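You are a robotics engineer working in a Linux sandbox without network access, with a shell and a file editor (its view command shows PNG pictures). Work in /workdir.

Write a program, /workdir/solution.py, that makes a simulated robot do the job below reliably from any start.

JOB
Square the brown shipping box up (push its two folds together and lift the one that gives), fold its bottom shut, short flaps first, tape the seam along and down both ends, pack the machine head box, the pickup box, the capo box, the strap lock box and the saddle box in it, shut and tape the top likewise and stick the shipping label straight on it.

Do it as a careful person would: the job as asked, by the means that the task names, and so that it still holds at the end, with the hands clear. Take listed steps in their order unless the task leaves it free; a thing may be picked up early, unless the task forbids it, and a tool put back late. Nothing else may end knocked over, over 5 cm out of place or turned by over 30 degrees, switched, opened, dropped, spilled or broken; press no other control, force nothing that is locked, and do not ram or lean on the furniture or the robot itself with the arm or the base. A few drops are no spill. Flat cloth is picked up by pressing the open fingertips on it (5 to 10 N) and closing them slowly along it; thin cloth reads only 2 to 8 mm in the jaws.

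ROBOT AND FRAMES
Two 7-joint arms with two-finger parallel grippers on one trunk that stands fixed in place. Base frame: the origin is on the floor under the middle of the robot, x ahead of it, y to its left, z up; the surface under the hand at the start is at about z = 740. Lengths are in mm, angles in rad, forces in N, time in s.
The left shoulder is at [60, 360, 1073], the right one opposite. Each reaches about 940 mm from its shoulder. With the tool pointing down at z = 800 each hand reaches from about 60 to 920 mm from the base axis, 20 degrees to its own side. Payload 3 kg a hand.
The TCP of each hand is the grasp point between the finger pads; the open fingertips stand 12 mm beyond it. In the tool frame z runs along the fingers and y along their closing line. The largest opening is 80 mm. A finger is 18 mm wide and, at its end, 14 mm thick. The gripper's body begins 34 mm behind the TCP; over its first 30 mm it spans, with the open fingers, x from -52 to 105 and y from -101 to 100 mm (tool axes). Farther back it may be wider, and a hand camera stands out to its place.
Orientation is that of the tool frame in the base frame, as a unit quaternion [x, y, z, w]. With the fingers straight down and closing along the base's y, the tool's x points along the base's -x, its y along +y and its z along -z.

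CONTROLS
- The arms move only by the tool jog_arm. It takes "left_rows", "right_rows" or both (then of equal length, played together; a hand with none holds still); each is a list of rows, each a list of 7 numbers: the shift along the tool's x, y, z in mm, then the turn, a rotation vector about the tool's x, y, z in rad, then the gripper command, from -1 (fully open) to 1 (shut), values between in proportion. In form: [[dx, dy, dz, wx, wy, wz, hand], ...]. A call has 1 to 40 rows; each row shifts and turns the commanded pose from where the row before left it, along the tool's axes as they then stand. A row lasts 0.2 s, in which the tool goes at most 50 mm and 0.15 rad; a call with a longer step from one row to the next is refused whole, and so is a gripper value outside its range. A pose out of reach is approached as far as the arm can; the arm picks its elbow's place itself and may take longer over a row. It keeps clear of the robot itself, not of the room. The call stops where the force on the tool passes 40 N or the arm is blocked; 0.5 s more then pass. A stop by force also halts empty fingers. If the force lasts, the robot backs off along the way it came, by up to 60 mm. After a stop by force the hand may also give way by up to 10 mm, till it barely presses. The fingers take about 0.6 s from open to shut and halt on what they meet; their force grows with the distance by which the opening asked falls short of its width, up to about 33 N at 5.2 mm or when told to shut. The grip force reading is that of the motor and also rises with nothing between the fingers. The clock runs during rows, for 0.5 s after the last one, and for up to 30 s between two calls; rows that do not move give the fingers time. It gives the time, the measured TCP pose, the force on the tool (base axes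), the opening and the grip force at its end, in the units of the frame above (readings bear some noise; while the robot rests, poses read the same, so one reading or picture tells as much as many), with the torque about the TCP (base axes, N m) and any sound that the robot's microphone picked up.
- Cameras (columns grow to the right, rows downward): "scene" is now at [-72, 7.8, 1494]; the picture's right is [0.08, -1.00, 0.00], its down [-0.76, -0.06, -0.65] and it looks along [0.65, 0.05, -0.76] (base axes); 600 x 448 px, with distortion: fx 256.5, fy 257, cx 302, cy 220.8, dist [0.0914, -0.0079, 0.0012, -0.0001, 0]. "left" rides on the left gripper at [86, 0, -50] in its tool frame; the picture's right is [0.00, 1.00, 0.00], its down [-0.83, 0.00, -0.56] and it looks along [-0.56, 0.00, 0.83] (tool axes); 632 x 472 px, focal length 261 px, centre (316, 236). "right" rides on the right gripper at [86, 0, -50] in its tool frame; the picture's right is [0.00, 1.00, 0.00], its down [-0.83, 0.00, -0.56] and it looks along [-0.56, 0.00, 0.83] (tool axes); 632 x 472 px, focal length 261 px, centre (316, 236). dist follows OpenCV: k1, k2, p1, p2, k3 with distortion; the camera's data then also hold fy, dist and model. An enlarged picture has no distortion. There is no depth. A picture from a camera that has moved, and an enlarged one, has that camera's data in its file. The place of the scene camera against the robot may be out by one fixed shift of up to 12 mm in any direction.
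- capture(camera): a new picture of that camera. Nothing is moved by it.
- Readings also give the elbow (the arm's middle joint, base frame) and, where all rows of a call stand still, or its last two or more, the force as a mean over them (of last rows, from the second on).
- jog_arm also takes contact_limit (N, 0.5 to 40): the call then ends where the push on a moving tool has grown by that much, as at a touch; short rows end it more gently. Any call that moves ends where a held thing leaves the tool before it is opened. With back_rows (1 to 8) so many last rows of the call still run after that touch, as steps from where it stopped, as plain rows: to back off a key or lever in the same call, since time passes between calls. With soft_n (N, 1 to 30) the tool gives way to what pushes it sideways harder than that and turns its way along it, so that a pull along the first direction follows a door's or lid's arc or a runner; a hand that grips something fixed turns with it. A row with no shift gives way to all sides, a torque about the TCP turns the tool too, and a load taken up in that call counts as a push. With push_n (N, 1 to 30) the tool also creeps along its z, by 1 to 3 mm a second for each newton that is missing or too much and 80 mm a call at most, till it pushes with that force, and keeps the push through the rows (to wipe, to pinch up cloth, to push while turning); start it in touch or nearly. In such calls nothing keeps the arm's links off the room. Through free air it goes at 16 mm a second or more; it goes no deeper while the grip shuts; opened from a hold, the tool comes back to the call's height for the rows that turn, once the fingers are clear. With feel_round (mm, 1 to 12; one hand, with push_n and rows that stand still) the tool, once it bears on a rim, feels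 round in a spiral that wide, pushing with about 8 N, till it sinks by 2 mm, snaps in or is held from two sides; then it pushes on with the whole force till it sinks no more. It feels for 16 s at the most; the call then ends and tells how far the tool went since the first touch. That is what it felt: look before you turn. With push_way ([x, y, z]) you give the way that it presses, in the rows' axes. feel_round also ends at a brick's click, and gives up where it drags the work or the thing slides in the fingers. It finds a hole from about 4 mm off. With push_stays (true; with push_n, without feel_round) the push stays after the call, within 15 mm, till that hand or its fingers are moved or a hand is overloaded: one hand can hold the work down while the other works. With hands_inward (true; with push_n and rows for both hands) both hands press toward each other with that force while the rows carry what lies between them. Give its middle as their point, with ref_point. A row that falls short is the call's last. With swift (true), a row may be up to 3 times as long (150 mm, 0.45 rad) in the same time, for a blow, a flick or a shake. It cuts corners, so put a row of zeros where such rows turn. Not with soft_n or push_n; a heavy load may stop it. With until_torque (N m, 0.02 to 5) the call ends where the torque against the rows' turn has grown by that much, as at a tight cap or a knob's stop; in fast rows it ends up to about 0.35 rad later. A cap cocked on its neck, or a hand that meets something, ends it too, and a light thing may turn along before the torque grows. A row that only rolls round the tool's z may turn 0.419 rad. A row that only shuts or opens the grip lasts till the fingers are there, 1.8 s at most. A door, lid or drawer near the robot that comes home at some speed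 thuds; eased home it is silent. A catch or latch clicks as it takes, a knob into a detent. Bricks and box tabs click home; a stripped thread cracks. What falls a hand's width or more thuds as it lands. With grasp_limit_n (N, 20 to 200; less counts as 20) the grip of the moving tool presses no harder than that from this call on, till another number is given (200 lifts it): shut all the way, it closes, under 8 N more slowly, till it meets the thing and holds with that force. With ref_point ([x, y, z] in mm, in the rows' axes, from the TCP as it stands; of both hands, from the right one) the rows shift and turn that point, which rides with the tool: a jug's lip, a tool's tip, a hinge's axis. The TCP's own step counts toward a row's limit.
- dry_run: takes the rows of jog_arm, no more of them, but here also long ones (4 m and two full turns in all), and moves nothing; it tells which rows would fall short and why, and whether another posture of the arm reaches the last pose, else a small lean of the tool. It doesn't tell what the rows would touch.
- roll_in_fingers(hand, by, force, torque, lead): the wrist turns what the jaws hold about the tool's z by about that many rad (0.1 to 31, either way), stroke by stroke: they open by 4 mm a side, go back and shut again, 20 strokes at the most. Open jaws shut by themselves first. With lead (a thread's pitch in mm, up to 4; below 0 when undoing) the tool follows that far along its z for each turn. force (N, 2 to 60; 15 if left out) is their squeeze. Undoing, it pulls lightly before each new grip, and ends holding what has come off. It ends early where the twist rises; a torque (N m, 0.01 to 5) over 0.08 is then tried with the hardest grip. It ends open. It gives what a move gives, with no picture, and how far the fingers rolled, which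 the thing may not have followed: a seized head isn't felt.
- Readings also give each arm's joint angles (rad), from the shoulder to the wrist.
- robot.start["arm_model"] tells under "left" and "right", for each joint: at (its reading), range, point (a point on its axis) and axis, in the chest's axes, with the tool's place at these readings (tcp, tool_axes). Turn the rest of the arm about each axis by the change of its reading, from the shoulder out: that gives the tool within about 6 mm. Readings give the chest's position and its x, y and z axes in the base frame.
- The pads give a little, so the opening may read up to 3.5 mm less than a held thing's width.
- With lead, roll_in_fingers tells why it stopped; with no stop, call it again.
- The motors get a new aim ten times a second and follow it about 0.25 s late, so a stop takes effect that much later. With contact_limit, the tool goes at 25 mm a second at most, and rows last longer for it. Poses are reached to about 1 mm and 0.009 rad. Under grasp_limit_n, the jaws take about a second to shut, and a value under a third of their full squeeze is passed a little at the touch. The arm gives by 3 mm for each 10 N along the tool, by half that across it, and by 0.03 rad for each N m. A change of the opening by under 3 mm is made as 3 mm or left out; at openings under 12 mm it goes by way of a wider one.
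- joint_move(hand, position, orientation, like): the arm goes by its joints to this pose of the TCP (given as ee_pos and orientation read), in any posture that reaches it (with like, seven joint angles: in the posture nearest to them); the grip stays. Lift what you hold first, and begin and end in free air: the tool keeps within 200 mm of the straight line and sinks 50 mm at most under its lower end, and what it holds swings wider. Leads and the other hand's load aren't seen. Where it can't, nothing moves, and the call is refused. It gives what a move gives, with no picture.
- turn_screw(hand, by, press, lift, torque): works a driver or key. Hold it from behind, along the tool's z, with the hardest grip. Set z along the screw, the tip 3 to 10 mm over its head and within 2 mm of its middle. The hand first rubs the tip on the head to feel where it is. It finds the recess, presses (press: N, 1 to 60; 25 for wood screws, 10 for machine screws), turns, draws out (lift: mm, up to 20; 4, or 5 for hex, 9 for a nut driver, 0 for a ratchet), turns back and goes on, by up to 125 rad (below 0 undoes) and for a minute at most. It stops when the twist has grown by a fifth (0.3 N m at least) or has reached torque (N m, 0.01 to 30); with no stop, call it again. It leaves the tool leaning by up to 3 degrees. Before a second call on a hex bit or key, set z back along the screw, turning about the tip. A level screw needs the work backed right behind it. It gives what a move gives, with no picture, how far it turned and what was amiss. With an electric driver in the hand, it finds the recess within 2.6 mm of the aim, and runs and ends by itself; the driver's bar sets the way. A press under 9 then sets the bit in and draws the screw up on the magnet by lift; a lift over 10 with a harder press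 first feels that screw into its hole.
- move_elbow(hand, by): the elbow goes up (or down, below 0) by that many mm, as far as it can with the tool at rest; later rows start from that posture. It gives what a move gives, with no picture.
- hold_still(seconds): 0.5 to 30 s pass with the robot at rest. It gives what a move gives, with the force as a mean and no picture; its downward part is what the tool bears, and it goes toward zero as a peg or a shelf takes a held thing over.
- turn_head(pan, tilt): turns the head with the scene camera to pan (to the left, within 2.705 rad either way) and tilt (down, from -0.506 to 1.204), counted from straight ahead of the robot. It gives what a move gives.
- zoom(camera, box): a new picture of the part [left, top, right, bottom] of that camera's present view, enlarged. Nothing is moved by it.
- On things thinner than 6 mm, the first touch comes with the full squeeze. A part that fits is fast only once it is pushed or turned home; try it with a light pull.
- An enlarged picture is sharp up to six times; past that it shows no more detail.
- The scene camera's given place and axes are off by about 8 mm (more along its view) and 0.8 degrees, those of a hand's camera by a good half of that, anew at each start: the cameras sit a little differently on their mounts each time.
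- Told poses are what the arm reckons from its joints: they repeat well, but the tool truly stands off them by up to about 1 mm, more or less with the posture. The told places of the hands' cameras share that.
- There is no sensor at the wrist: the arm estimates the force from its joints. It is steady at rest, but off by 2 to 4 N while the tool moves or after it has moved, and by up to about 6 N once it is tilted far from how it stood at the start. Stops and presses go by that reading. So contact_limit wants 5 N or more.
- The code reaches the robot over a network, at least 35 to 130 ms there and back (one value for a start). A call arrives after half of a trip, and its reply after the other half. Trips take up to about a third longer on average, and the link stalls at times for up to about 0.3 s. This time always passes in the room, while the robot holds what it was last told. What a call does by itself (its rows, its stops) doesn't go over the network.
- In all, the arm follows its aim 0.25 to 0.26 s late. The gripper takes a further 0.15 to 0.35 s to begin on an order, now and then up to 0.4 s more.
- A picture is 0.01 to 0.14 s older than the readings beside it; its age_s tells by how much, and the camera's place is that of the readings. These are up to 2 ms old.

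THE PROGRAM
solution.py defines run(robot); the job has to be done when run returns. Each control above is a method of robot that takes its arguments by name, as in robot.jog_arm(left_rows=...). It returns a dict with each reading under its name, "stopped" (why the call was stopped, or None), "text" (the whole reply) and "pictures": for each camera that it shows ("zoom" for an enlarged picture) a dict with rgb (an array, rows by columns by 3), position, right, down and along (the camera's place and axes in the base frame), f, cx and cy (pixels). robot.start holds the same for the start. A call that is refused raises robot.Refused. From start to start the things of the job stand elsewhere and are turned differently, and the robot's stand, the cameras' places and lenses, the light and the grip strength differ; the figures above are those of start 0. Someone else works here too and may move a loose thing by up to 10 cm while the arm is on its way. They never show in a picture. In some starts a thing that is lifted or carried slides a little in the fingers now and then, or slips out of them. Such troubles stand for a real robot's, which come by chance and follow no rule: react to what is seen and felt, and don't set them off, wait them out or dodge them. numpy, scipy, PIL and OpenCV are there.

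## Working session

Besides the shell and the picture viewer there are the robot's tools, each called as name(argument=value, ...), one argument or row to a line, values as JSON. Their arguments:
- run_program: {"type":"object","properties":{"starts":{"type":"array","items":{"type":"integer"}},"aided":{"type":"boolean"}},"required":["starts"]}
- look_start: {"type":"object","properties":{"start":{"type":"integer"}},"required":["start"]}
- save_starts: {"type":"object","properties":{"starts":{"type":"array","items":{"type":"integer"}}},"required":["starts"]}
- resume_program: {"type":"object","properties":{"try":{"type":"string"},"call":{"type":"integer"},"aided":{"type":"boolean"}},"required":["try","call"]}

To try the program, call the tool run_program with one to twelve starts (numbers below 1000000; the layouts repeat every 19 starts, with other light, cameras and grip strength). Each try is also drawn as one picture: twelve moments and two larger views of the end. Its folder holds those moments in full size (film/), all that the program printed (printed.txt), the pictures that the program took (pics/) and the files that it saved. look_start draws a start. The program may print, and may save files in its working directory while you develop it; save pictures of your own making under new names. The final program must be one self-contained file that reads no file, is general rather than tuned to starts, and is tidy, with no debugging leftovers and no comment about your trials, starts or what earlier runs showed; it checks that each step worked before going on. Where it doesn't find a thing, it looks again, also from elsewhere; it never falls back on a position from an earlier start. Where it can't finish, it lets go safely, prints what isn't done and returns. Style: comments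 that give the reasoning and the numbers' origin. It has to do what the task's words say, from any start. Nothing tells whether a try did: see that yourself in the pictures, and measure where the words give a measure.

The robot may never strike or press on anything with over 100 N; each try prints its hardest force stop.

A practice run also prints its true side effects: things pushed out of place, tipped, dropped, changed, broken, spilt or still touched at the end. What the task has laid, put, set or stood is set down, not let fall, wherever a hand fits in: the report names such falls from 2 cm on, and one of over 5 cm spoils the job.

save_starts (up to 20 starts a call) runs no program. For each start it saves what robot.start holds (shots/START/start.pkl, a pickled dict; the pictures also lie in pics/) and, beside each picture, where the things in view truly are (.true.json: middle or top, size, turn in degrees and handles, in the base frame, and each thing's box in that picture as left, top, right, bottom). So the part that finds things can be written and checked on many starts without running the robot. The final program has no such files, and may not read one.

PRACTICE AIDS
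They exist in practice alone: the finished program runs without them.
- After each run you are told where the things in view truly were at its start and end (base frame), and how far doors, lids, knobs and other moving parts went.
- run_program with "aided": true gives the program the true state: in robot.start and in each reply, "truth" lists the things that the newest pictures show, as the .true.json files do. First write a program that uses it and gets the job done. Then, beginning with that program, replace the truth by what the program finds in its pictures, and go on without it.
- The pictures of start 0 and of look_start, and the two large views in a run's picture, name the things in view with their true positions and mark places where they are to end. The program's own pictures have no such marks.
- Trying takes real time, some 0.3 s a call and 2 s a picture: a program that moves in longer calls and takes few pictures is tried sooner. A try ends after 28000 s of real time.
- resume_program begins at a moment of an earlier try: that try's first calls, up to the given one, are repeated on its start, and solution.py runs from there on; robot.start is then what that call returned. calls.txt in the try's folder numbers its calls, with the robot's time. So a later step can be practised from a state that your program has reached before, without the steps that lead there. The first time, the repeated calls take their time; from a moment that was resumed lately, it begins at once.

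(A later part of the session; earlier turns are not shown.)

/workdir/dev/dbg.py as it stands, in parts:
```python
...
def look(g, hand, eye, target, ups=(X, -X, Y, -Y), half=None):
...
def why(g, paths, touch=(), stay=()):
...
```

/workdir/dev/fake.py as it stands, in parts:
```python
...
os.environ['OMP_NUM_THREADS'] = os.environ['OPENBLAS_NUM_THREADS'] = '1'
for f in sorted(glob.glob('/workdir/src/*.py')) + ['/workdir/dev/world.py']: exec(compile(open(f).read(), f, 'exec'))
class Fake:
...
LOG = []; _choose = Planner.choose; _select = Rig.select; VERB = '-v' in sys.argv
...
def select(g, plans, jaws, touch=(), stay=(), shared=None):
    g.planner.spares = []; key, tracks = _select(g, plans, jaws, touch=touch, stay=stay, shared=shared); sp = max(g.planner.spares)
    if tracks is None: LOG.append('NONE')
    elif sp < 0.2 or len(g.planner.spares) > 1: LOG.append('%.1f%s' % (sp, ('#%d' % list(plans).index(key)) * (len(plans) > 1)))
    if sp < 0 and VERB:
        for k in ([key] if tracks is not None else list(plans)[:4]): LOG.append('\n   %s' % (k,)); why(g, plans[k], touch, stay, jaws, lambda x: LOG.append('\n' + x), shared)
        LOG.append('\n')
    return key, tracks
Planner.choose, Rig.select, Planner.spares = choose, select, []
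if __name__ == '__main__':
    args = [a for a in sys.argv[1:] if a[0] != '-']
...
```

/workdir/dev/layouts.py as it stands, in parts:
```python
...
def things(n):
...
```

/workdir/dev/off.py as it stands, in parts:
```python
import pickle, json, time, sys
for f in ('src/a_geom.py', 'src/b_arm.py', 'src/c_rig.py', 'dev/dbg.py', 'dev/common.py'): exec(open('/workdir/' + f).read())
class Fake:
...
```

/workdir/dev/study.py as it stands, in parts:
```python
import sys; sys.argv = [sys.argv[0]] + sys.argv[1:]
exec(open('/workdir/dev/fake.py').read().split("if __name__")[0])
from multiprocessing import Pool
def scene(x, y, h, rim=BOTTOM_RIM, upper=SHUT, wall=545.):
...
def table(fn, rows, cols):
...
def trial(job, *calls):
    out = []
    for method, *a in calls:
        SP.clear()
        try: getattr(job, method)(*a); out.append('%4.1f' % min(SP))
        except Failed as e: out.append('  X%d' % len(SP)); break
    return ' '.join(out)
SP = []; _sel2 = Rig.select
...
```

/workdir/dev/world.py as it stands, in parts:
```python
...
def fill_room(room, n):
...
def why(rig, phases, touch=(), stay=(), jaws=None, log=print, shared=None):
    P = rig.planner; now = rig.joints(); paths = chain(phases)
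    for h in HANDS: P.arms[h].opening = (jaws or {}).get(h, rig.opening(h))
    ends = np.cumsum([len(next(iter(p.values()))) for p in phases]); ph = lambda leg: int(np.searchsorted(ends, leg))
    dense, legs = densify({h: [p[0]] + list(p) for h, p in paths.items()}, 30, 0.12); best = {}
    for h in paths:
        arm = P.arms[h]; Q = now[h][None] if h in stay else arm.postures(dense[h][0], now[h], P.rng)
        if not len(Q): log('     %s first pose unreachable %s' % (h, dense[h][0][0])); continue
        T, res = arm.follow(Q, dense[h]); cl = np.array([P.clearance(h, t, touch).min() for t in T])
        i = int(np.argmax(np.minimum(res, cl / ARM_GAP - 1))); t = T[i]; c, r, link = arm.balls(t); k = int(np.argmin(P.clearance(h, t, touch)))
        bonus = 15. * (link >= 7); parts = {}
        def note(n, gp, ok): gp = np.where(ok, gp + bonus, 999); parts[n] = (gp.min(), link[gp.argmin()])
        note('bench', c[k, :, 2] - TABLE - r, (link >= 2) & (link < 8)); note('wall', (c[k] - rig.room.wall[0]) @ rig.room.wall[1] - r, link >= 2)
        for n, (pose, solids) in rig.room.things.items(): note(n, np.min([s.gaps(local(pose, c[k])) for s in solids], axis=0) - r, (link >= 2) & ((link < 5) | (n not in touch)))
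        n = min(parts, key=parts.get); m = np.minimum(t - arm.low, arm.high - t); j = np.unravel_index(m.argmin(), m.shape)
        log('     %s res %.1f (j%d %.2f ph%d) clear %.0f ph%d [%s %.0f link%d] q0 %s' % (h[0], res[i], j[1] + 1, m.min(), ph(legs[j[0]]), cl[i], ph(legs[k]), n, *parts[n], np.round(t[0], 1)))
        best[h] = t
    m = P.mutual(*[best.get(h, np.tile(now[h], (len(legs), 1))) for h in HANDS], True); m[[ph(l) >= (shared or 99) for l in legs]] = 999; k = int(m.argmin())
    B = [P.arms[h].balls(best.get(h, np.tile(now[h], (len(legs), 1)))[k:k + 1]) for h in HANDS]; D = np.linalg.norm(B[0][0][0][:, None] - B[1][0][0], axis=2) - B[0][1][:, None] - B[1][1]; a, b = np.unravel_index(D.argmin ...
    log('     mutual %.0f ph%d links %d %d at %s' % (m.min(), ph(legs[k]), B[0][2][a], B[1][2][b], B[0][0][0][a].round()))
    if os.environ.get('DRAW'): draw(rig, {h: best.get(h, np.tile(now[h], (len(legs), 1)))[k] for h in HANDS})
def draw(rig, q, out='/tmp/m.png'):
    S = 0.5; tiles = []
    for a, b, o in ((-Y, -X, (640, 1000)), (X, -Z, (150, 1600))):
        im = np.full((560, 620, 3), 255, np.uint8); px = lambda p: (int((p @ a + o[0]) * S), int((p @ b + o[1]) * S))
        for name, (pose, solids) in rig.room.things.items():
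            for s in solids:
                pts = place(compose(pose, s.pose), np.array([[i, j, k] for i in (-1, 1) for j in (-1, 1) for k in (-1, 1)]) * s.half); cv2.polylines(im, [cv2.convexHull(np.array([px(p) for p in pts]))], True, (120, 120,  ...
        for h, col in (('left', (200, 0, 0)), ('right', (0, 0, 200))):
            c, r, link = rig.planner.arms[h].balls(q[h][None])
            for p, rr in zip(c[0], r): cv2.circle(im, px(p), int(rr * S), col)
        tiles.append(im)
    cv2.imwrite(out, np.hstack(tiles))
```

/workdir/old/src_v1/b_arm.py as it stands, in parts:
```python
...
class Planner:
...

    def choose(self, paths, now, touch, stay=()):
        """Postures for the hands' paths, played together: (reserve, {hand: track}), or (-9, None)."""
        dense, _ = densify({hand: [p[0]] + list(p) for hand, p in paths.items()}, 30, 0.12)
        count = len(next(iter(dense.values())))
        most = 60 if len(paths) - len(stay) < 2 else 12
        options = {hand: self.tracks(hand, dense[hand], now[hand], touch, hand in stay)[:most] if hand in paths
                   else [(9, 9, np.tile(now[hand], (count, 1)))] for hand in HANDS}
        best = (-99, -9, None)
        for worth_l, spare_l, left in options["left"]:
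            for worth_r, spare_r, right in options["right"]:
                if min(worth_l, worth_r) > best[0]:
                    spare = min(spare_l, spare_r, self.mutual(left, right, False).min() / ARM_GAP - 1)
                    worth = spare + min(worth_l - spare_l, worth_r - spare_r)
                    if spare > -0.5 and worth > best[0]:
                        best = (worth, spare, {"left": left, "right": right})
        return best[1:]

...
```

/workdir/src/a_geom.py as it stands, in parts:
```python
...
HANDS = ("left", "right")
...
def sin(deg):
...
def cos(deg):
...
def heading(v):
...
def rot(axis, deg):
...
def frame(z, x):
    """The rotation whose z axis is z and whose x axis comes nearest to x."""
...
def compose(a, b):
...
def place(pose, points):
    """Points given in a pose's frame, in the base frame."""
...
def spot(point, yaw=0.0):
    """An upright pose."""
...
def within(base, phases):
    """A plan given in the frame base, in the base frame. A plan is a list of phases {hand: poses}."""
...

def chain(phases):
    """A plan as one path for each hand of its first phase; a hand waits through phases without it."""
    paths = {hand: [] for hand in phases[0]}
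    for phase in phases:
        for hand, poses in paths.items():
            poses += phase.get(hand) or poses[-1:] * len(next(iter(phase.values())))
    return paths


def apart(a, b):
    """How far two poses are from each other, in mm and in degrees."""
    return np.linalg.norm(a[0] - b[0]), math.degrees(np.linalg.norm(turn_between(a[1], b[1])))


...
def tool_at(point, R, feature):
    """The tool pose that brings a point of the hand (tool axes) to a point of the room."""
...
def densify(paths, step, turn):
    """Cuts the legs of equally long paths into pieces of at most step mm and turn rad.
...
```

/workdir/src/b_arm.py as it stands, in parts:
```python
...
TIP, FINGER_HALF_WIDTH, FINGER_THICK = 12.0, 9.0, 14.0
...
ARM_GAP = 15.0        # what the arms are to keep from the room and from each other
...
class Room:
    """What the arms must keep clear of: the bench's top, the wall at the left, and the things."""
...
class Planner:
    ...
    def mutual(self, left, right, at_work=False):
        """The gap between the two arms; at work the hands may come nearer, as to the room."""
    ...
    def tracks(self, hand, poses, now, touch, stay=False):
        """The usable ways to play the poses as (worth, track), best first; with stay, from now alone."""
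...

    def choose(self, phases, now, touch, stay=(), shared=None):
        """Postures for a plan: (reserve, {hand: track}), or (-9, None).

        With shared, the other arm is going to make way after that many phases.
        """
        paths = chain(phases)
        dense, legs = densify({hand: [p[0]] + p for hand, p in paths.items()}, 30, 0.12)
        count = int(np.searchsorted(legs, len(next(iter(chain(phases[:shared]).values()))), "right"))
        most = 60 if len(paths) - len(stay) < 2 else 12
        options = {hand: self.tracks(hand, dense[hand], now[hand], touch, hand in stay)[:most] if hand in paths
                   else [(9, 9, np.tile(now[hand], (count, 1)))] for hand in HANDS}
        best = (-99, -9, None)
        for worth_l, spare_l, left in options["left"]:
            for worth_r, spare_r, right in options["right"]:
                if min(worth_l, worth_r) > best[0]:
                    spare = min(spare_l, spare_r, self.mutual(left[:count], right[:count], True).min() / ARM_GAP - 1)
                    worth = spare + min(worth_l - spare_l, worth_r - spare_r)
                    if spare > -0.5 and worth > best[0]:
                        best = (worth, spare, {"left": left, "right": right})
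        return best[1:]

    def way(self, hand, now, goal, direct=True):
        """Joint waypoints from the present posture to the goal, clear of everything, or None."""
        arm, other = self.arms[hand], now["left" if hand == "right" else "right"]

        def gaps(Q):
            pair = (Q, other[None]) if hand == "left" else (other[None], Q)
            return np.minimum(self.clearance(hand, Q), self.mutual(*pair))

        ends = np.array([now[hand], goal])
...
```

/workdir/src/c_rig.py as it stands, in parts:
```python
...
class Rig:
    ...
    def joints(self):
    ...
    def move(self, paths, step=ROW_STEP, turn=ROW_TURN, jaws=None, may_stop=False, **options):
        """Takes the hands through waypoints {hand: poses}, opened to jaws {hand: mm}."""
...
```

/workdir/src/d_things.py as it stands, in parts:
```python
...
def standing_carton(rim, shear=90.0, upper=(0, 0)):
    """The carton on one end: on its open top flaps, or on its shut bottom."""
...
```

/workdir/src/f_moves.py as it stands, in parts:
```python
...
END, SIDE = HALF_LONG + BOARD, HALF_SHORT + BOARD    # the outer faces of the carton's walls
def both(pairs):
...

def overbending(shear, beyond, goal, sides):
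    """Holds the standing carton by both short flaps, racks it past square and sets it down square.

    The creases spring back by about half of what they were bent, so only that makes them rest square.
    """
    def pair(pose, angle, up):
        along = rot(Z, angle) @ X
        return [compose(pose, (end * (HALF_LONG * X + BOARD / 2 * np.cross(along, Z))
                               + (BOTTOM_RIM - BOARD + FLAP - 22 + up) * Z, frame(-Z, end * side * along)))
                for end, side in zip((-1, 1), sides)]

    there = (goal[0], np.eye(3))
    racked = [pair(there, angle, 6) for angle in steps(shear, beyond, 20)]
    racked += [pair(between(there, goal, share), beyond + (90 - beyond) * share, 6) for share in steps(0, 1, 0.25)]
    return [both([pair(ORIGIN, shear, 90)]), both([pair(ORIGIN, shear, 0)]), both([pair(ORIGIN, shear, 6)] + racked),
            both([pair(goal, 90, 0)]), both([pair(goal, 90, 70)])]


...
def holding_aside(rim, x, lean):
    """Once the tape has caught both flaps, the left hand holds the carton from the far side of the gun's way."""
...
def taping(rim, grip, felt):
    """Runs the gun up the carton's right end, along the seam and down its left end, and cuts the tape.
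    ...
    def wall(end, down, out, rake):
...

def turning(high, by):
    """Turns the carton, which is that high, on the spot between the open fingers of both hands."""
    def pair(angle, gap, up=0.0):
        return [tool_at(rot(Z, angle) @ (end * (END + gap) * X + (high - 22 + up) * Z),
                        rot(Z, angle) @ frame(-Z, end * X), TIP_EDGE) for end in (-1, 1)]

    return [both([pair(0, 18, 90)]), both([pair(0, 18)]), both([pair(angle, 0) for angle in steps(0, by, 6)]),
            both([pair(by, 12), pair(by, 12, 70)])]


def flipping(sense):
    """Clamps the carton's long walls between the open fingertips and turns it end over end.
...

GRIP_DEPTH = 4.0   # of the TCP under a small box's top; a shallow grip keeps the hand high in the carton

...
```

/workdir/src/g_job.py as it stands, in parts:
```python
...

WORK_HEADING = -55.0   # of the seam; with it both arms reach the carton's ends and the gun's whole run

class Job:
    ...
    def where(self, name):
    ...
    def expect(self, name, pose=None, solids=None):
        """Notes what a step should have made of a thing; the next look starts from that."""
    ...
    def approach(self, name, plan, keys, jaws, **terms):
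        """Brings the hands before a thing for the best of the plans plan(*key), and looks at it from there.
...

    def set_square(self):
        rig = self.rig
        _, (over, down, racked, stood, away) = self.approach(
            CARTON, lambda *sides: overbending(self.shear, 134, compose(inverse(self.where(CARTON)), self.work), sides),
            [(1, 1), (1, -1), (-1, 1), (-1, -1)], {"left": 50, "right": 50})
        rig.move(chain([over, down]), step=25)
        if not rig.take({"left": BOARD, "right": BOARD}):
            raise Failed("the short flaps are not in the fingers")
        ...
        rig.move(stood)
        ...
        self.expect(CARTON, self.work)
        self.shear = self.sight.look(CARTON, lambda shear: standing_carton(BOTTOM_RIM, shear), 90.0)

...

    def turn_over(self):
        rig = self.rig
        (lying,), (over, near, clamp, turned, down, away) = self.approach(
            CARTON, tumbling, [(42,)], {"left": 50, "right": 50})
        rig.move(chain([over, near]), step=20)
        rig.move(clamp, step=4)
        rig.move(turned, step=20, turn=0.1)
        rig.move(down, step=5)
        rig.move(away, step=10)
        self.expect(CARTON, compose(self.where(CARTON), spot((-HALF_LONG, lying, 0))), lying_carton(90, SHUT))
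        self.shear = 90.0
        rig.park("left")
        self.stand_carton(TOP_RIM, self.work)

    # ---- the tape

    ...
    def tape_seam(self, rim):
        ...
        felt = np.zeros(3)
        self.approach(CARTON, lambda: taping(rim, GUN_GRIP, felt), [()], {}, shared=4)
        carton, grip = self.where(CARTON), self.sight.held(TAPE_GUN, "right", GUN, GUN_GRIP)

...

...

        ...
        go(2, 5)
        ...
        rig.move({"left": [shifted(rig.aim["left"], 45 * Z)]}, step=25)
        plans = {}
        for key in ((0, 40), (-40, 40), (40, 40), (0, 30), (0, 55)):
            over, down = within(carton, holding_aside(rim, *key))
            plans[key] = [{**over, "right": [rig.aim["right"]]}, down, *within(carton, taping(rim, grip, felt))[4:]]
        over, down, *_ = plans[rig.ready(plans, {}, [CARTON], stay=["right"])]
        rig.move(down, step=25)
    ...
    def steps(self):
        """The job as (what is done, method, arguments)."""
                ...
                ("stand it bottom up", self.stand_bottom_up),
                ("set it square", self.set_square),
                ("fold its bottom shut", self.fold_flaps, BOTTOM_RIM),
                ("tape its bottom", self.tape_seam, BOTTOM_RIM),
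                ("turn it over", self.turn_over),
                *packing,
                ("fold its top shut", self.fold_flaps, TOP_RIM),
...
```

```bash
cd /workdir; cat > /tmp/s1.py <<'EOF'
exec(open('/workdir/dev/study.py').read())
for (x,y,h) in [(535,85,-47),(535,85,-35),(535,85,-20),(450,85,-40),(450,85,-28),(380,85,-40),(380,85,-20),(620,85,-55),(620,85,-40)]:
    job = scene(x,y,h)
    print((x,y,h))
    why(job.rig, within(job.work, flipping(1)), [CARTON], jaws={'left':80,'right':80})
EOF
time python3 /tmp/s1.py
```

```text
(535, 85, -47)
     l res 1.6 (j2 0.32 ph5) clear 20 ph2 [bench 20 link7] q0 [ 0.5  1.3 -0.9  1.1  1.6  2.5 -2.5]
     right first pose unreachable [438.   -5.4 920.5]
     mutual 422 ph3 links 2 1 at [ 264.  224. 1134.]
(535, 85, -35)
     l res 1.8 (j2 0.33 ph1) clear 20 ph2 [bench 20 link7] q0 [-2.4 -1.3  2.   1.5  1.8  2.6 -2.6]
     r res 0.4 (j5 0.16 ph0) clear 20 ph2 [bench 20 link7] q0 [-0.1  0.2  0.6  2.6  2.7  1.1 -3.1]
     mutual 149 ph3 links 2 7 at [ 334.  174. 1080.]
(535, 85, -20)
     l res 2.4 (j1 0.40 ph5) clear 20 ph2 [bench 20 link7] q0 [-2.3 -1.1  2.   1.9  1.8  2.4 -2.6]
     r res 0.5 (j2 0.19 ph5) clear 15 ph5 [tape gun 15 link5] q0 [-0.7  0.6  1.1  2.5  2.1  0.8 -3.1]
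     mutual 182 ph3 links 8 8 at [567. 174. 922.]
(450, 85, -40)
     l res 0.9 (j2 0.23 ph1) clear 20 ph2 [bench 20 link7] q0 [-2.2 -1.4  1.8  1.7  1.8  2.8 -2.8]
     right first pose unreachable [364.8 -16.6 920.5]
     mutual 326 ph3 links 2 1 at [ 193.  146. 1097.]
(450, 85, -28)
     l res 0.6 (j2 0.19 ph1) clear 20 ph2 [bench 20 link7] q0 [ 1.   1.5 -1.4  2.   2.   2.8 -2.7]
     r res 0.8 (j4 0.22 ph0) clear 19 ph5 [tape gun 19 link5] q0 [-0.1  0.1  0.7  2.8  2.6  1.2 -3.1]
     mutual 93 ph3 links 2 7 at [ 271.  105. 1055.]
(380, 85, -40)
     l res 1.5 (j2 0.30 ph5) clear 20 ph2 [bench 20 link7] q0 [-2.  -1.3  1.8  2.   1.5  2.7 -3.1]
     r res -0.4 (j5 0.07 ph5) clear 20 ph2 [bench 20 link7] q0 [-0.1 -1.5  2.   2.9 -2.7  0.7 -1.7]
     mutual 58 ph3 links 2 7 at [ 254.   91. 1073.]
(380, 85, -20)
     l res 2.7 (j4 0.62 ph3) clear 20 ph2 [bench 20 link7] q0 [ 1.1  0.8 -1.2  2.4  1.4  2.3 -2.9]
     r res -8.5 (j7 -0.90 ph5) clear -67 ph4 [bench -67 link3] q0 [-1.2  1.6  1.2  2.7  2.7  0.3  1.7]
     mutual 182 ph3 links 8 8 at [412. 174. 922.]
(620, 85, -55)
     left first pose unreachable [728.6 161.1 920.5]
     right first pose unreachable [511.4   8.9 920.5]
     mutual 408 ph0 links 2 2 at [-189.  330. 1290.]
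(620, 85, -40)
     l res -23.6 (j4 -0.16 ph3) clear 20 ph1 [bench 20 link7] q0 [-0.1  1.5  0.1  0.3  1.1  2.2 -2. ]
     r res 0.2 (j5 0.15 ph0) clear 20 ph2 [bench 20 link7] q0 [-0.1  0.4  0.6  2.4  2.7  1.  -3.2]
     mutual 182 ph3 links 8 8 at [681. 157. 922.]
real	0m6.990s
user	0m6.466s
sys	0m0.177s
```

```bash
cd /workdir; cat > /tmp/s2.py <<'EOF'
exec(open('/workdir/dev/fake.py').read().split("if __name__")[0])
tiles=[]
for n in range(19):
    room=Room(); fill_room(room,n)
    S=0.3; im=np.full((300,360,3),255,np.uint8); px=lambda p:(int((650-p[1])*S),int((1100-p[0])*S))
    for x in range(200,1101,100): cv2.line(im,px((x,650)),px((x,-550)),(235,235,235) if x!=500 else (200,200,255))
    for y in range(-500,601,100): cv2.line(im,px((100,y)),px((1100,y)),(235,235,235) if y else (200,200,255))
    cv2.line(im,px((100,room.wall[0][1])),px((1100,room.wall[0][1])),(0,0,0))
    for name,(pose,solids) in room.things.items():
        for s in solids:
            pts=place(compose(pose,s.pose),np.array([[i,j,k] for i in (-1,1) for j in (-1,1) for k in (-1,1)])*s.half); cv2.polylines(im,[cv2.convexHull(np.array([px(p) for p in pts]))],True,(60,60,160) if name==CARTON else (0,110,0))
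    c=place(room.things[CARTON][0],[201,0,0])
    cv2.putText(im,'%d  c=%d,%d yaw %d'%(n,c[0],c[1],heading(room.things[CARTON][0][1][:,0])),(40,290),0,0.5,(0,0,0)); tiles.append(im)
tiles.append(tiles[0]*0+255)
cv2.imwrite('/tmp/m.png',np.vstack([np.hstack(tiles[i:i+5]) for i in range(0,20,5)]))
EOF
python3 /tmp/s2.py
```

```text
(no output)
```

View /tmp/m.png

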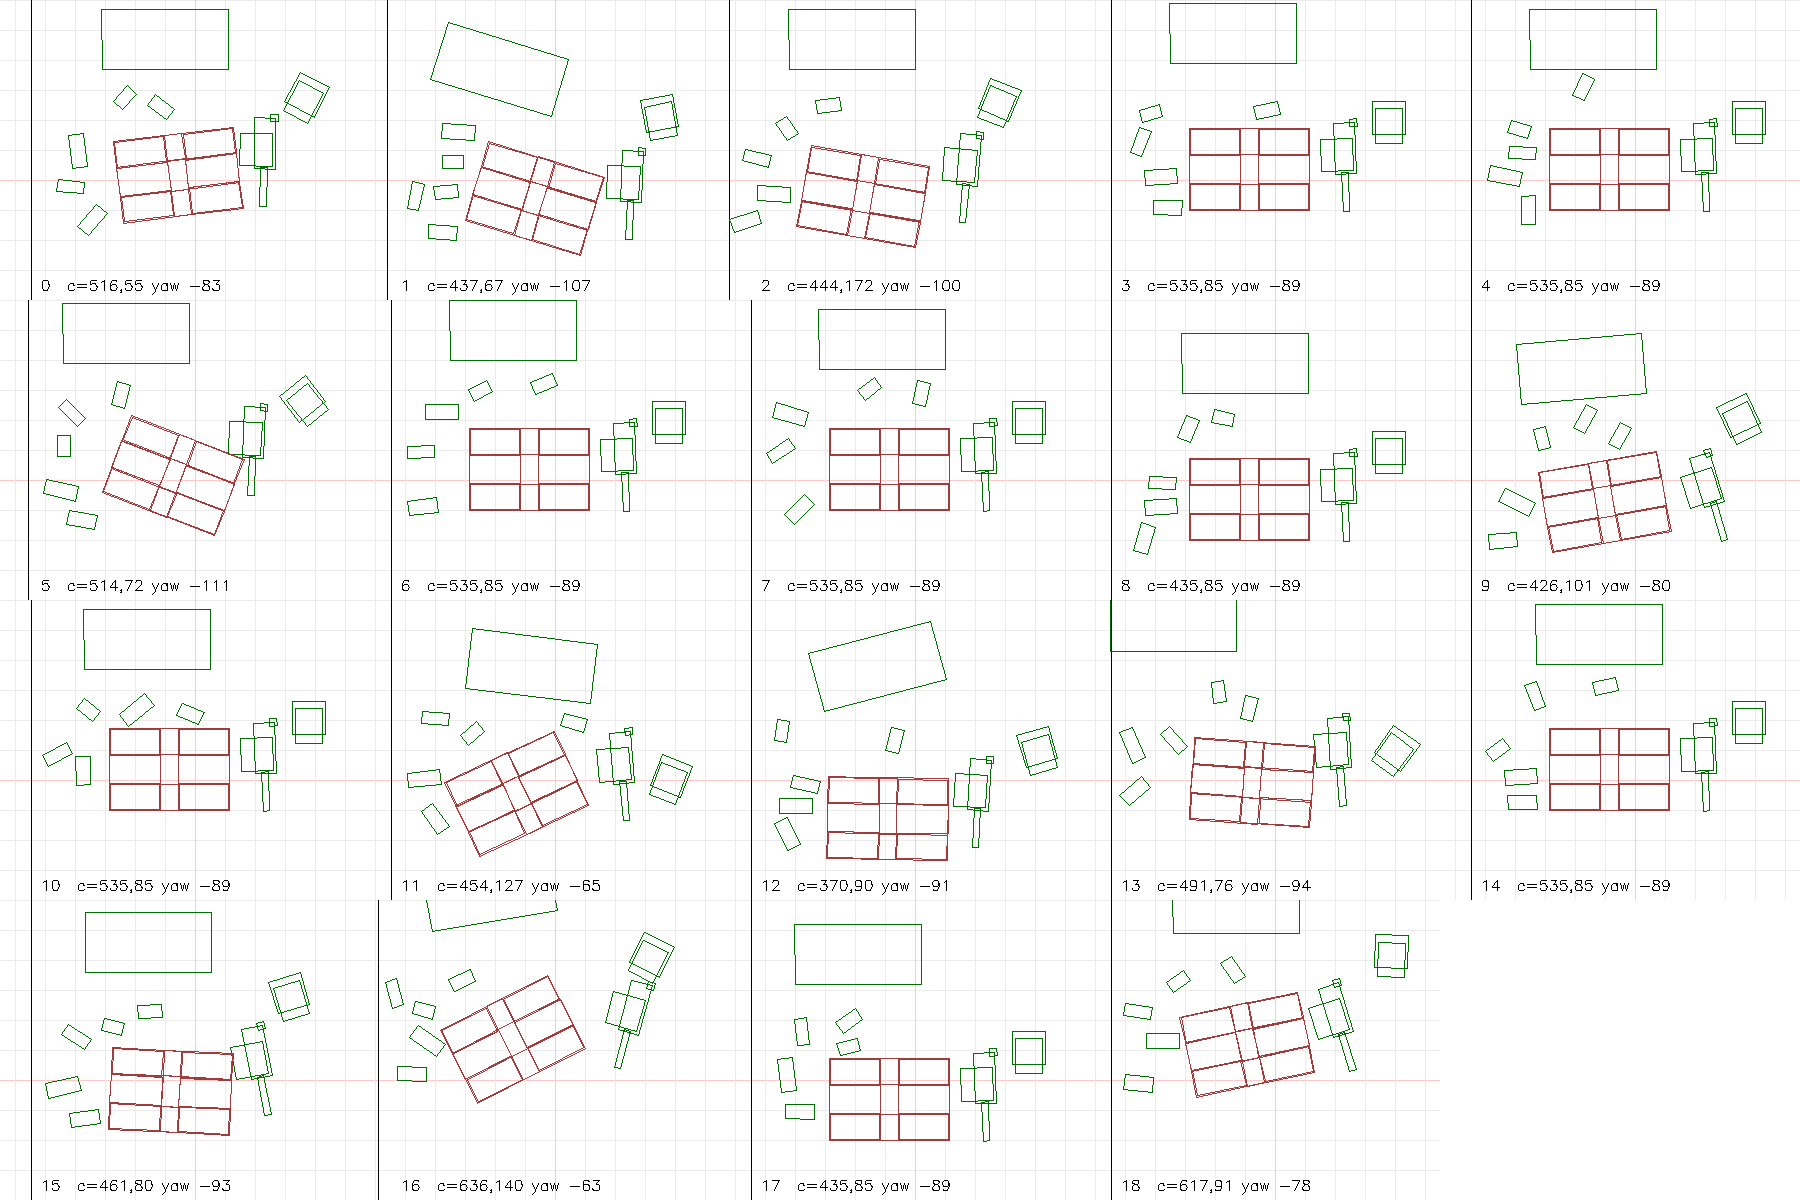

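```bash
cd /workdir; python3 - <<'EOF'
import re
p='src/f_moves.py'; s=open(p).read()
a=s.index('def turning(high, by):'); b=s.index('GRIP_DEPTH =')
s=s[:a]+'''def flipping(yaw):
    """Clamps the carton's long walls between the open fingertips and turns it end over end.

    The hands close at yaw to the carton, where both arms reach, and it swings into line between them.
    The fingertips only have friction within 8 degrees of square to the wall. They clamp as near the open
    end as the hands' cameras allow, so that the wrists are still clear of the bench when it is over.
    """
    low, high = 109.0, BOTTOM_RIM + BOARD
    askew = (SIDE + 56 * abs(sin(yaw))) / cos(yaw) - SIDE   # the open fingertips reach 56 to either side

    def pair(angle, gap, up):
        roll, pitch = rot(Y, angle), 7 * cos(angle) * abs(cos(angle))
        centre = (END * sin(angle) + max(low * cos(angle), (low - high) * cos(angle)) + up) * Z
        return [compose(spot((0, 0, 0), yaw),
                        tool_at(centre + out * (SIDE + gap + FINGER_HALF_WIDTH * abs(sin(pitch))),
                                roll @ frame(-cos(pitch) * out - sin(pitch) * Z, -Z), TIP * Z)) for out in (Y, -Y)]

    return [both([pair(0, askew + 22, 70)]), both([pair(0, askew + 10, 0)]), both([pair(0, -5, 0)]),
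            both([pair(angle, -5, 10) for angle in steps(0, 180, 8)]), both([pair(180, -5, -1)]),
            both([pair(180, 10, -1), pair(180, 22, 50)])]


'''+s[b:]
s=s.replace('def overbending(shear, beyond, goal, sides):','def overbending(rim, shear, beyond, goal, sides):').replace('(BOTTOM_RIM - BOARD + FLAP - 22 + up)','(rim - BOARD + FLAP - 22 + up)')
open(p,'w').write(s)
p='src/g_job.py'; s=open(p).read()
s=s.replace('def set_square(self):','def set_square(self, rim, beyond):').replace('overbending(self.shear, 134,','overbending(rim, self.shear, beyond,').replace('lambda shear: standing_carton(BOTTOM_RIM, shear), 90.0)','lambda shear: standing_carton(rim, shear), 90.0)')
s=s.replace('("set it square", self.set_square),','("set it square", self.set_square, BOTTOM_RIM, 134),').replace('''("turn it over", self.turn_over),''','''("turn it over", self.turn_over),
                ("set it back in its place", self.set_square, TOP_RIM, 90),''')
a=s.index('    def turn_over(self):'); b=s.index('    # ---- the tape')
s=s[:a]+'''    def turn_over(self):
        rig = self.rig
        now = heading(self.where(CARTON)[1][:, 0])
        (yaw,), (over, near, clamp, turned, down, away) = self.approach(
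            CARTON, flipping, [(goal - now,) for goal in FLIP_HEADINGS], {"left": 80, "right": 80})
        rig.move(chain([over, near]), step=20)
        rig.move(clamp, step=4)
        rig.move(turned, step=20, turn=0.1)
        rig.move(down, step=5)
        rig.move(away, step=10)
        self.expect(CARTON, compose(self.where(CARTON), spot((0, 0, 0), yaw)), standing_carton(TOP_RIM))
        self.shear = 90.0
        self.sight.look(CARTON)

'''+s[b:]
s=s.replace('WORK_HEADING = -55.0','FLIP_HEADINGS = (-30, -34, -26, -38, -22)\nWORK_HEADING = -55.0')
open(p,'w').write(s)
EOF
cat > /tmp/s1.py <<'EOF'
exec(open('/workdir/dev/study.py').read())
def f(x,y,h):
    job=scene(x,y,-45); job.things[TAPE_GUN]=(spot((x+155,-262,769),2),GUN)
    for hand in HANDS: job.rig.planner.arms[hand].opening=80
    return '%4.1f'%job.rig.planner.choose(within(job.work,flipping(h+45)),job.rig.joints(),[CARTON])[0]
table(f,[(x,y) for x in (440,480,520,560) for y in (20,60,100)],[-42,-38,-34,-30,-26,-22])
EOF
time python3 /tmp/s1.py
```

```text
                        -42            -38            -34            -30            -26            -22
(440, 20)              -9.0           -9.0           -9.0           -9.0           -0.4           -0.2
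(440, 60)              -9.0           -9.0           -9.0           -9.0           -9.0           -0.1
(440, 100)             -9.0           -9.0           -9.0           -9.0            0.3            0.1
(480, 20)              -9.0           -0.5            0.0           -0.2           -0.2           -0.2
(480, 60)              -9.0           -9.0            0.3            0.3            0.0           -0.1
(480, 100)             -9.0           -9.0           -9.0            0.3            0.3            0.1
(520, 20)              -9.0            0.3            0.0           -0.2           -0.2           -0.2
(520, 60)              -9.0           -9.0            0.3            0.3            0.0           -0.1
(520, 100)             -9.0           -9.0            0.2            0.3            0.3            0.1
(560, 20)               0.2            0.3            0.0           -0.2           -0.2           -0.2
(560, 60)              -9.0            0.3            0.3            0.3            0.0           -0.1
(560, 100)             -9.0           -9.0            0.3            0.3            0.3            0.1
real	0m16.845s
user	0m32.347s
sys	0m0.228s
```

```bash
cd /workdir; cat > /tmp/s3.py <<'EOF'
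exec(open('/workdir/dev/study.py').read())
def f(x,y,h):
    out=[]
    for rim in (BOTTOM_RIM,TOP_RIM):
        job=scene(x,y,h,rim,(0,0))
        out.append(trial(job,('fold_flaps',rim),('tape_seam',rim)))
    return '|'.join(out).ljust(20)
table(f,[(x,y) for x in (470,510,550) for y in (30,70,110)],[-38,-44,-50])
EOF
time python3 /tmp/s3.py
```

```text
                        -38            -44            -50
(470, 30)     0.5   X3| 0.5  0.7   0.5  1.1| 0.5   X3   0.5  1.5| 0.5   X2 
(470, 70)     0.5   X4| 0.5  1.0   0.5  1.1| 0.5  1.0   0.5  0.1| 0.5   X2 
(470, 110)     X1|  X1             0.5  0.2| 0.5   X3   0.5   X3| 0.5   X2 
(510, 30)     0.5  0.9|  X1        0.5  1.5| 0.5  1.3   0.5  1.5| 0.5  1.5 
(510, 70)      X2|  X1             0.5  1.5| 0.5 -0.2   0.5  0.5| 0.5   X2 
(510, 110)     X1|  X1             0.5   X3| 0.5   X2   0.5 -0.3| 0.5   X2 
(550, 30)      X1|  X1            -0.1  0.2|  X1        0.5  1.5| 0.5  1.5 
(550, 70)      X1|  X1              X1|  X1             0.5  1.5| 0.5  0.6 
(550, 110)     X1|  X1              X1|  X1             0.5  0.2| 0.5 -0.5 
real	2m39.108s
user	5m4.236s
sys	0m1.025s
```

```bash
cd /workdir; python3 - <<'EOF'
p='src/a_geom.py'; s=open(p).read()
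a=s.index('def chain(phases):'); b=s.index('def apart(')
s=s[:a]+'''def chain(phases):
    """A plan as one path for each of its hands; a hand waits through the phases without it."""
    paths = {}
    for hand in HANDS:
        own = [phase[hand] for phase in phases if hand in phase]
        for phase in phases if own else []:
            path = paths.setdefault(hand, [])
            path += phase.get(hand) or (path[-1:] or own[0][:1]) * len(next(iter(phase.values())))
    return paths


'''+s[b:]
open(p,'w').write(s)
p='src/b_arm.py'; s=open(p).read()
a=s.index('    def choose('); b=s.index('    def way(')
s=s[:a]+'''    def choose(self, phases, now, touch, stay=()):
        """Postures for a plan: (reserve, {hand: track}), or (-9, None).

        A hand that is not in the first phase stays as it is until its own, and gets there by the joints.
        """
        dense, legs = densify({hand: [p[0]] + p for hand, p in chain(phases).items()}, 30, 0.12)
        ends = np.cumsum([len(next(iter(phase.values()))) for phase in phases])
        options = {hand: [(9, 9, np.tile(now[hand], (len(legs), 1)))] for hand in HANDS}
        for hand, poses in dense.items():
            options[hand] = self.tracks(hand, poses, now[hand], touch, hand in stay)[:14 if len(dense) > 1 else 60]
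            joins = next(k for k, phase in enumerate(phases) if hand in phase)
            for _, _, track in options[hand] if joins else []:
                track[:np.searchsorted(legs, ends[joins - 1], "right")] = now[hand]
        best = (-99, -9, None)
        for worth_l, spare_l, left in options["left"]:
            for worth_r, spare_r, right in options["right"]:
                if min(worth_l, worth_r) > best[0]:
                    spare = min(spare_l, spare_r, self.mutual(left, right, True).min() / ARM_GAP - 1)
                    worth = spare + min(worth_l - spare_l, worth_r - spare_r)
                    if spare > -0.5 and worth > best[0]:
                        best = (worth, spare, {"left": left, "right": right})
        return best[1:]

'''+s[b:]
open(p,'w').write(s)
p='src/c_rig.py'; s=open(p).read()
s=s.replace('stay=(), shared=None):','stay=()):').replace(', stay=stay, shared=shared)',', stay=stay)')
open(p,'w').write(s)
p='src/g_job.py'; s=open(p).read()
s=s.replace('''        self.approach(CARTON, lambda: taping(rim, GUN_GRIP, felt), [()], {}, shared=4)
''','''
        def plan(x, lean, grip=GUN_GRIP):
            phases = taping(rim, grip, felt)
            return phases[:4] + holding_aside(rim, x, lean) + phases[4:]

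        holds = [(0, 40), (-40, 40), (40, 40), (0, 30), (0, 55)]
        hold, _ = self.approach(CARTON, plan, holds, {})
''')
a=s.index("        plans = {}\n"); b=s.index("        over, down, *_ = plans")
s=s[:a]+'''        plans = {key: within(carton, plan(*key, grip))[4:] for key in [hold] + holds}
        for phases in plans.values():
            phases[0]["right"] = [rig.aim["right"]]
'''+s[b:]
open(p,'w').write(s)
p='dev/fake.py'; s=open(p).read()
s=s.replace(', shared=None):','):').replace(', shared=shared)',')').replace(", shared)",")")
open(p,'w').write(s)
p='dev/world.py'; s=open(p).read()
s=s.replace("        best[h] = t\n","        joins = next(k for k, p in enumerate(phases) if h in p); t = t.copy(); t[[ph(l) < joins for l in legs]] = now[h]; best[h] = t\n")
open(p,'w').write(s)
p='dev/study.py'; s=open(p).read()
s=s.replace("except Failed as e: out.append('  X%d' % len(SP)); break","except Failed as e: out.append(' X%d%s' % (len(SP), str(e)[3])); break")
open(p,'w').write(s)
EOF
cat > /tmp/s4.py <<'EOF'
import sys; sys.argv.append('-v')
exec(open('/workdir/dev/study.py').read())
for x,y,h,rim in [(510,70,-50,TOP_RIM),(510,70,-44,TOP_RIM),(470,30,-44,TOP_RIM),(510,110,-44,BOTTOM_RIM),(510,70,-38,BOTTOM_RIM),(550,70,-44,TOP_RIM)]:
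    LOG.clear(); job=scene(x,y,h,rim,(0,0))
    print((x,y,h,rim),trial(job,('fold_flaps',rim),('tape_seam',rim)),' '.join(LOG))
EOF
time python3 /tmp/s4.py
```

```text
(510, 70, -50, 104.6)  0.5  X2p NONE 
   (0, 40) 
     l res 3.1 (j7 0.86 ph5) clear 110 ph6 [bench 110 link7] q0 [ 1.1  0.8 -1.1  1.7  1.1  1.7 -2.7] 
     r res 1.9 (j2 0.35 ph1) clear 77 ph0 [label 77 link4] q0 [-0.9  1.3  1.2  1.9 -2.3  0.   1.3] 
     mutual -80 ph7 links 2 4 at [ 228.  110. 1212.] 
   (-40, 40) 
     l res 3.1 (j7 0.78 ph5) clear 110 ph6 [bench 110 link7] q0 [-2.  -0.8  2.   1.8  1.1  1.8 -2.8] 
     r res 2.3 (j2 0.40 ph1) clear 78 ph0 [label 78 link4] q0 [-0.9  1.3  1.2  1.9 -2.4 -0.   1.4] 
     mutual -74 ph7 links 2 4 at [ 214.  103. 1215.] 
   (40, 40) 
     l res 3.1 (j3 0.63 ph6) clear 110 ph5 [leaflet 110 link5] q0 [-2.2 -0.8  2.2  1.6  1.1  1.7 -2.7] 
     r res 2.3 (j5 0.40 ph1) clear 78 ph0 [label 78 link4] q0 [-0.9  1.3  1.2  1.9 -2.4 -0.   1.4] 
     mutual -95 ph7 links 2 4 at [ 244.  116. 1202.] 
   (0, 30) 
     l res 3.1 (j2 0.72 ph7) clear 130 ph7 [bench 130 link7] q0 [ 1.3  1.  -1.3  1.8  1.2  1.7 -2.8] 
     r res 2.3 (j2 0.40 ph1) clear 77 ph0 [label 77 link4] q0 [-0.9  1.3  1.2  1.9 -2.4  0.   1.4] 
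     mutual -107 ph6 links 3 4 at [ 309.   63. 1217.] 

(510, 70, -44, 104.6)  0.5 -0.2 -0.2#0 
   (0, 40) 
     l res 3.1 (j2 0.64 ph9) clear 110 ph6 [bench 110 link7] q0 [ 1.2  1.  -1.3  1.8  1.3  1.9 -2.8] 
     r res 1.8 (j6 0.34 ph0) clear 69 ph0 [label 69 link4] q0 [-0.7  1.1  1.   1.7 -2.  -0.2  1.2] 
     mutual -88 ph7 links 2 5 at [ 210.   76. 1152.] 
 1.5#4
(470, 30, -44, 104.6)  0.5  X3f -0.2#0 
   (0, 40) 
     l res 3.1 (j2 0.54 ph6) clear 110 ph6 [bench 110 link7] q0 [-1.7 -1.1  1.7  1.9  1.5  2.  -2.8] 
     r res 2.2 (j2 0.40 ph1) clear 68 ph0 [label 68 link4] q0 [-0.9  1.2  1.1  1.9 -2.  -0.2  1. ] 
     mutual -105 ph7 links 2 5 at [ 162.   49. 1125.] 
 0.1#1
(510, 110, -44, 187.0)  0.5  X3f 0.3#4 0.2#2
(510, 70, -38, 187.0)  X2p -0.3#0 
   (-1,) 
     l res 2.8 (j4 0.60 ph1) clear 75 ph6 [carton 75 link4] q0 [-1.  -0.8  1.   2.3  1.   1.7  0.7] 
     r res -0.3 (j2 0.15 ph3) clear 33 ph8 [leaflet 33 link5] q0 [-0.3  1.5  1.5  0.8 -0.3  1.9 -1.7] 
     mutual 22 ph4 links 7 8 at [588.  40. 991.] 
 NONE 
   0 
     l res 2.4 (j4 0.41 ph2) clear 76 ph4 [carton 76 link4] q0 [-1.  -0.7  1.4  2.3  1.3  0.8 -1.1] 
     r res -0.5 (j2 0.20 ph4) clear 32 ph4 [leaflet 32 link5] q0 [-0.3  1.4  1.1  1.2  0.1  1.9 -0.9] 
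     mutual 87 ph2 links 8 8 at [ 519.   44. 1009.] 

(550, 70, -44, 104.6)  X1p NONE 
   (-1,) 
     l res 2.9 (j2 0.54 ph6) clear 83 ph6 [carton 83 link4] q0 [ 1.8  1.  -1.8  2.2  1.2  1.8  0.4] 
     r res -37.4 (j2 0.01 ph8) clear 28 ph7 [tape gun 28 link4] q0 [-0.2  1.6  1.4  0.7 -0.3  1.8 -1.8] 
     mutual 22 ph4 links 7 8 at [624.  32. 908.] 
   (1,) 
     l res 2.9 (j2 0.56 ph4) clear 83 ph4 [carton 83 link4] q0 [ 1.8  1.  -1.8  2.2  1.2  1.8  0.4] 
     r res -39.6 (j7 -0.12 ph8) clear 30 ph7 [tape gun 30 link4] q0 [-0.2  1.6  1.3  0.7 -0.2  1.8  1.3] 
     mutual 22 ph4 links 7 8 at [624.  32. 908.] 

real	1m12.117s
user	1m11.723s
sys	0m0.188s
```

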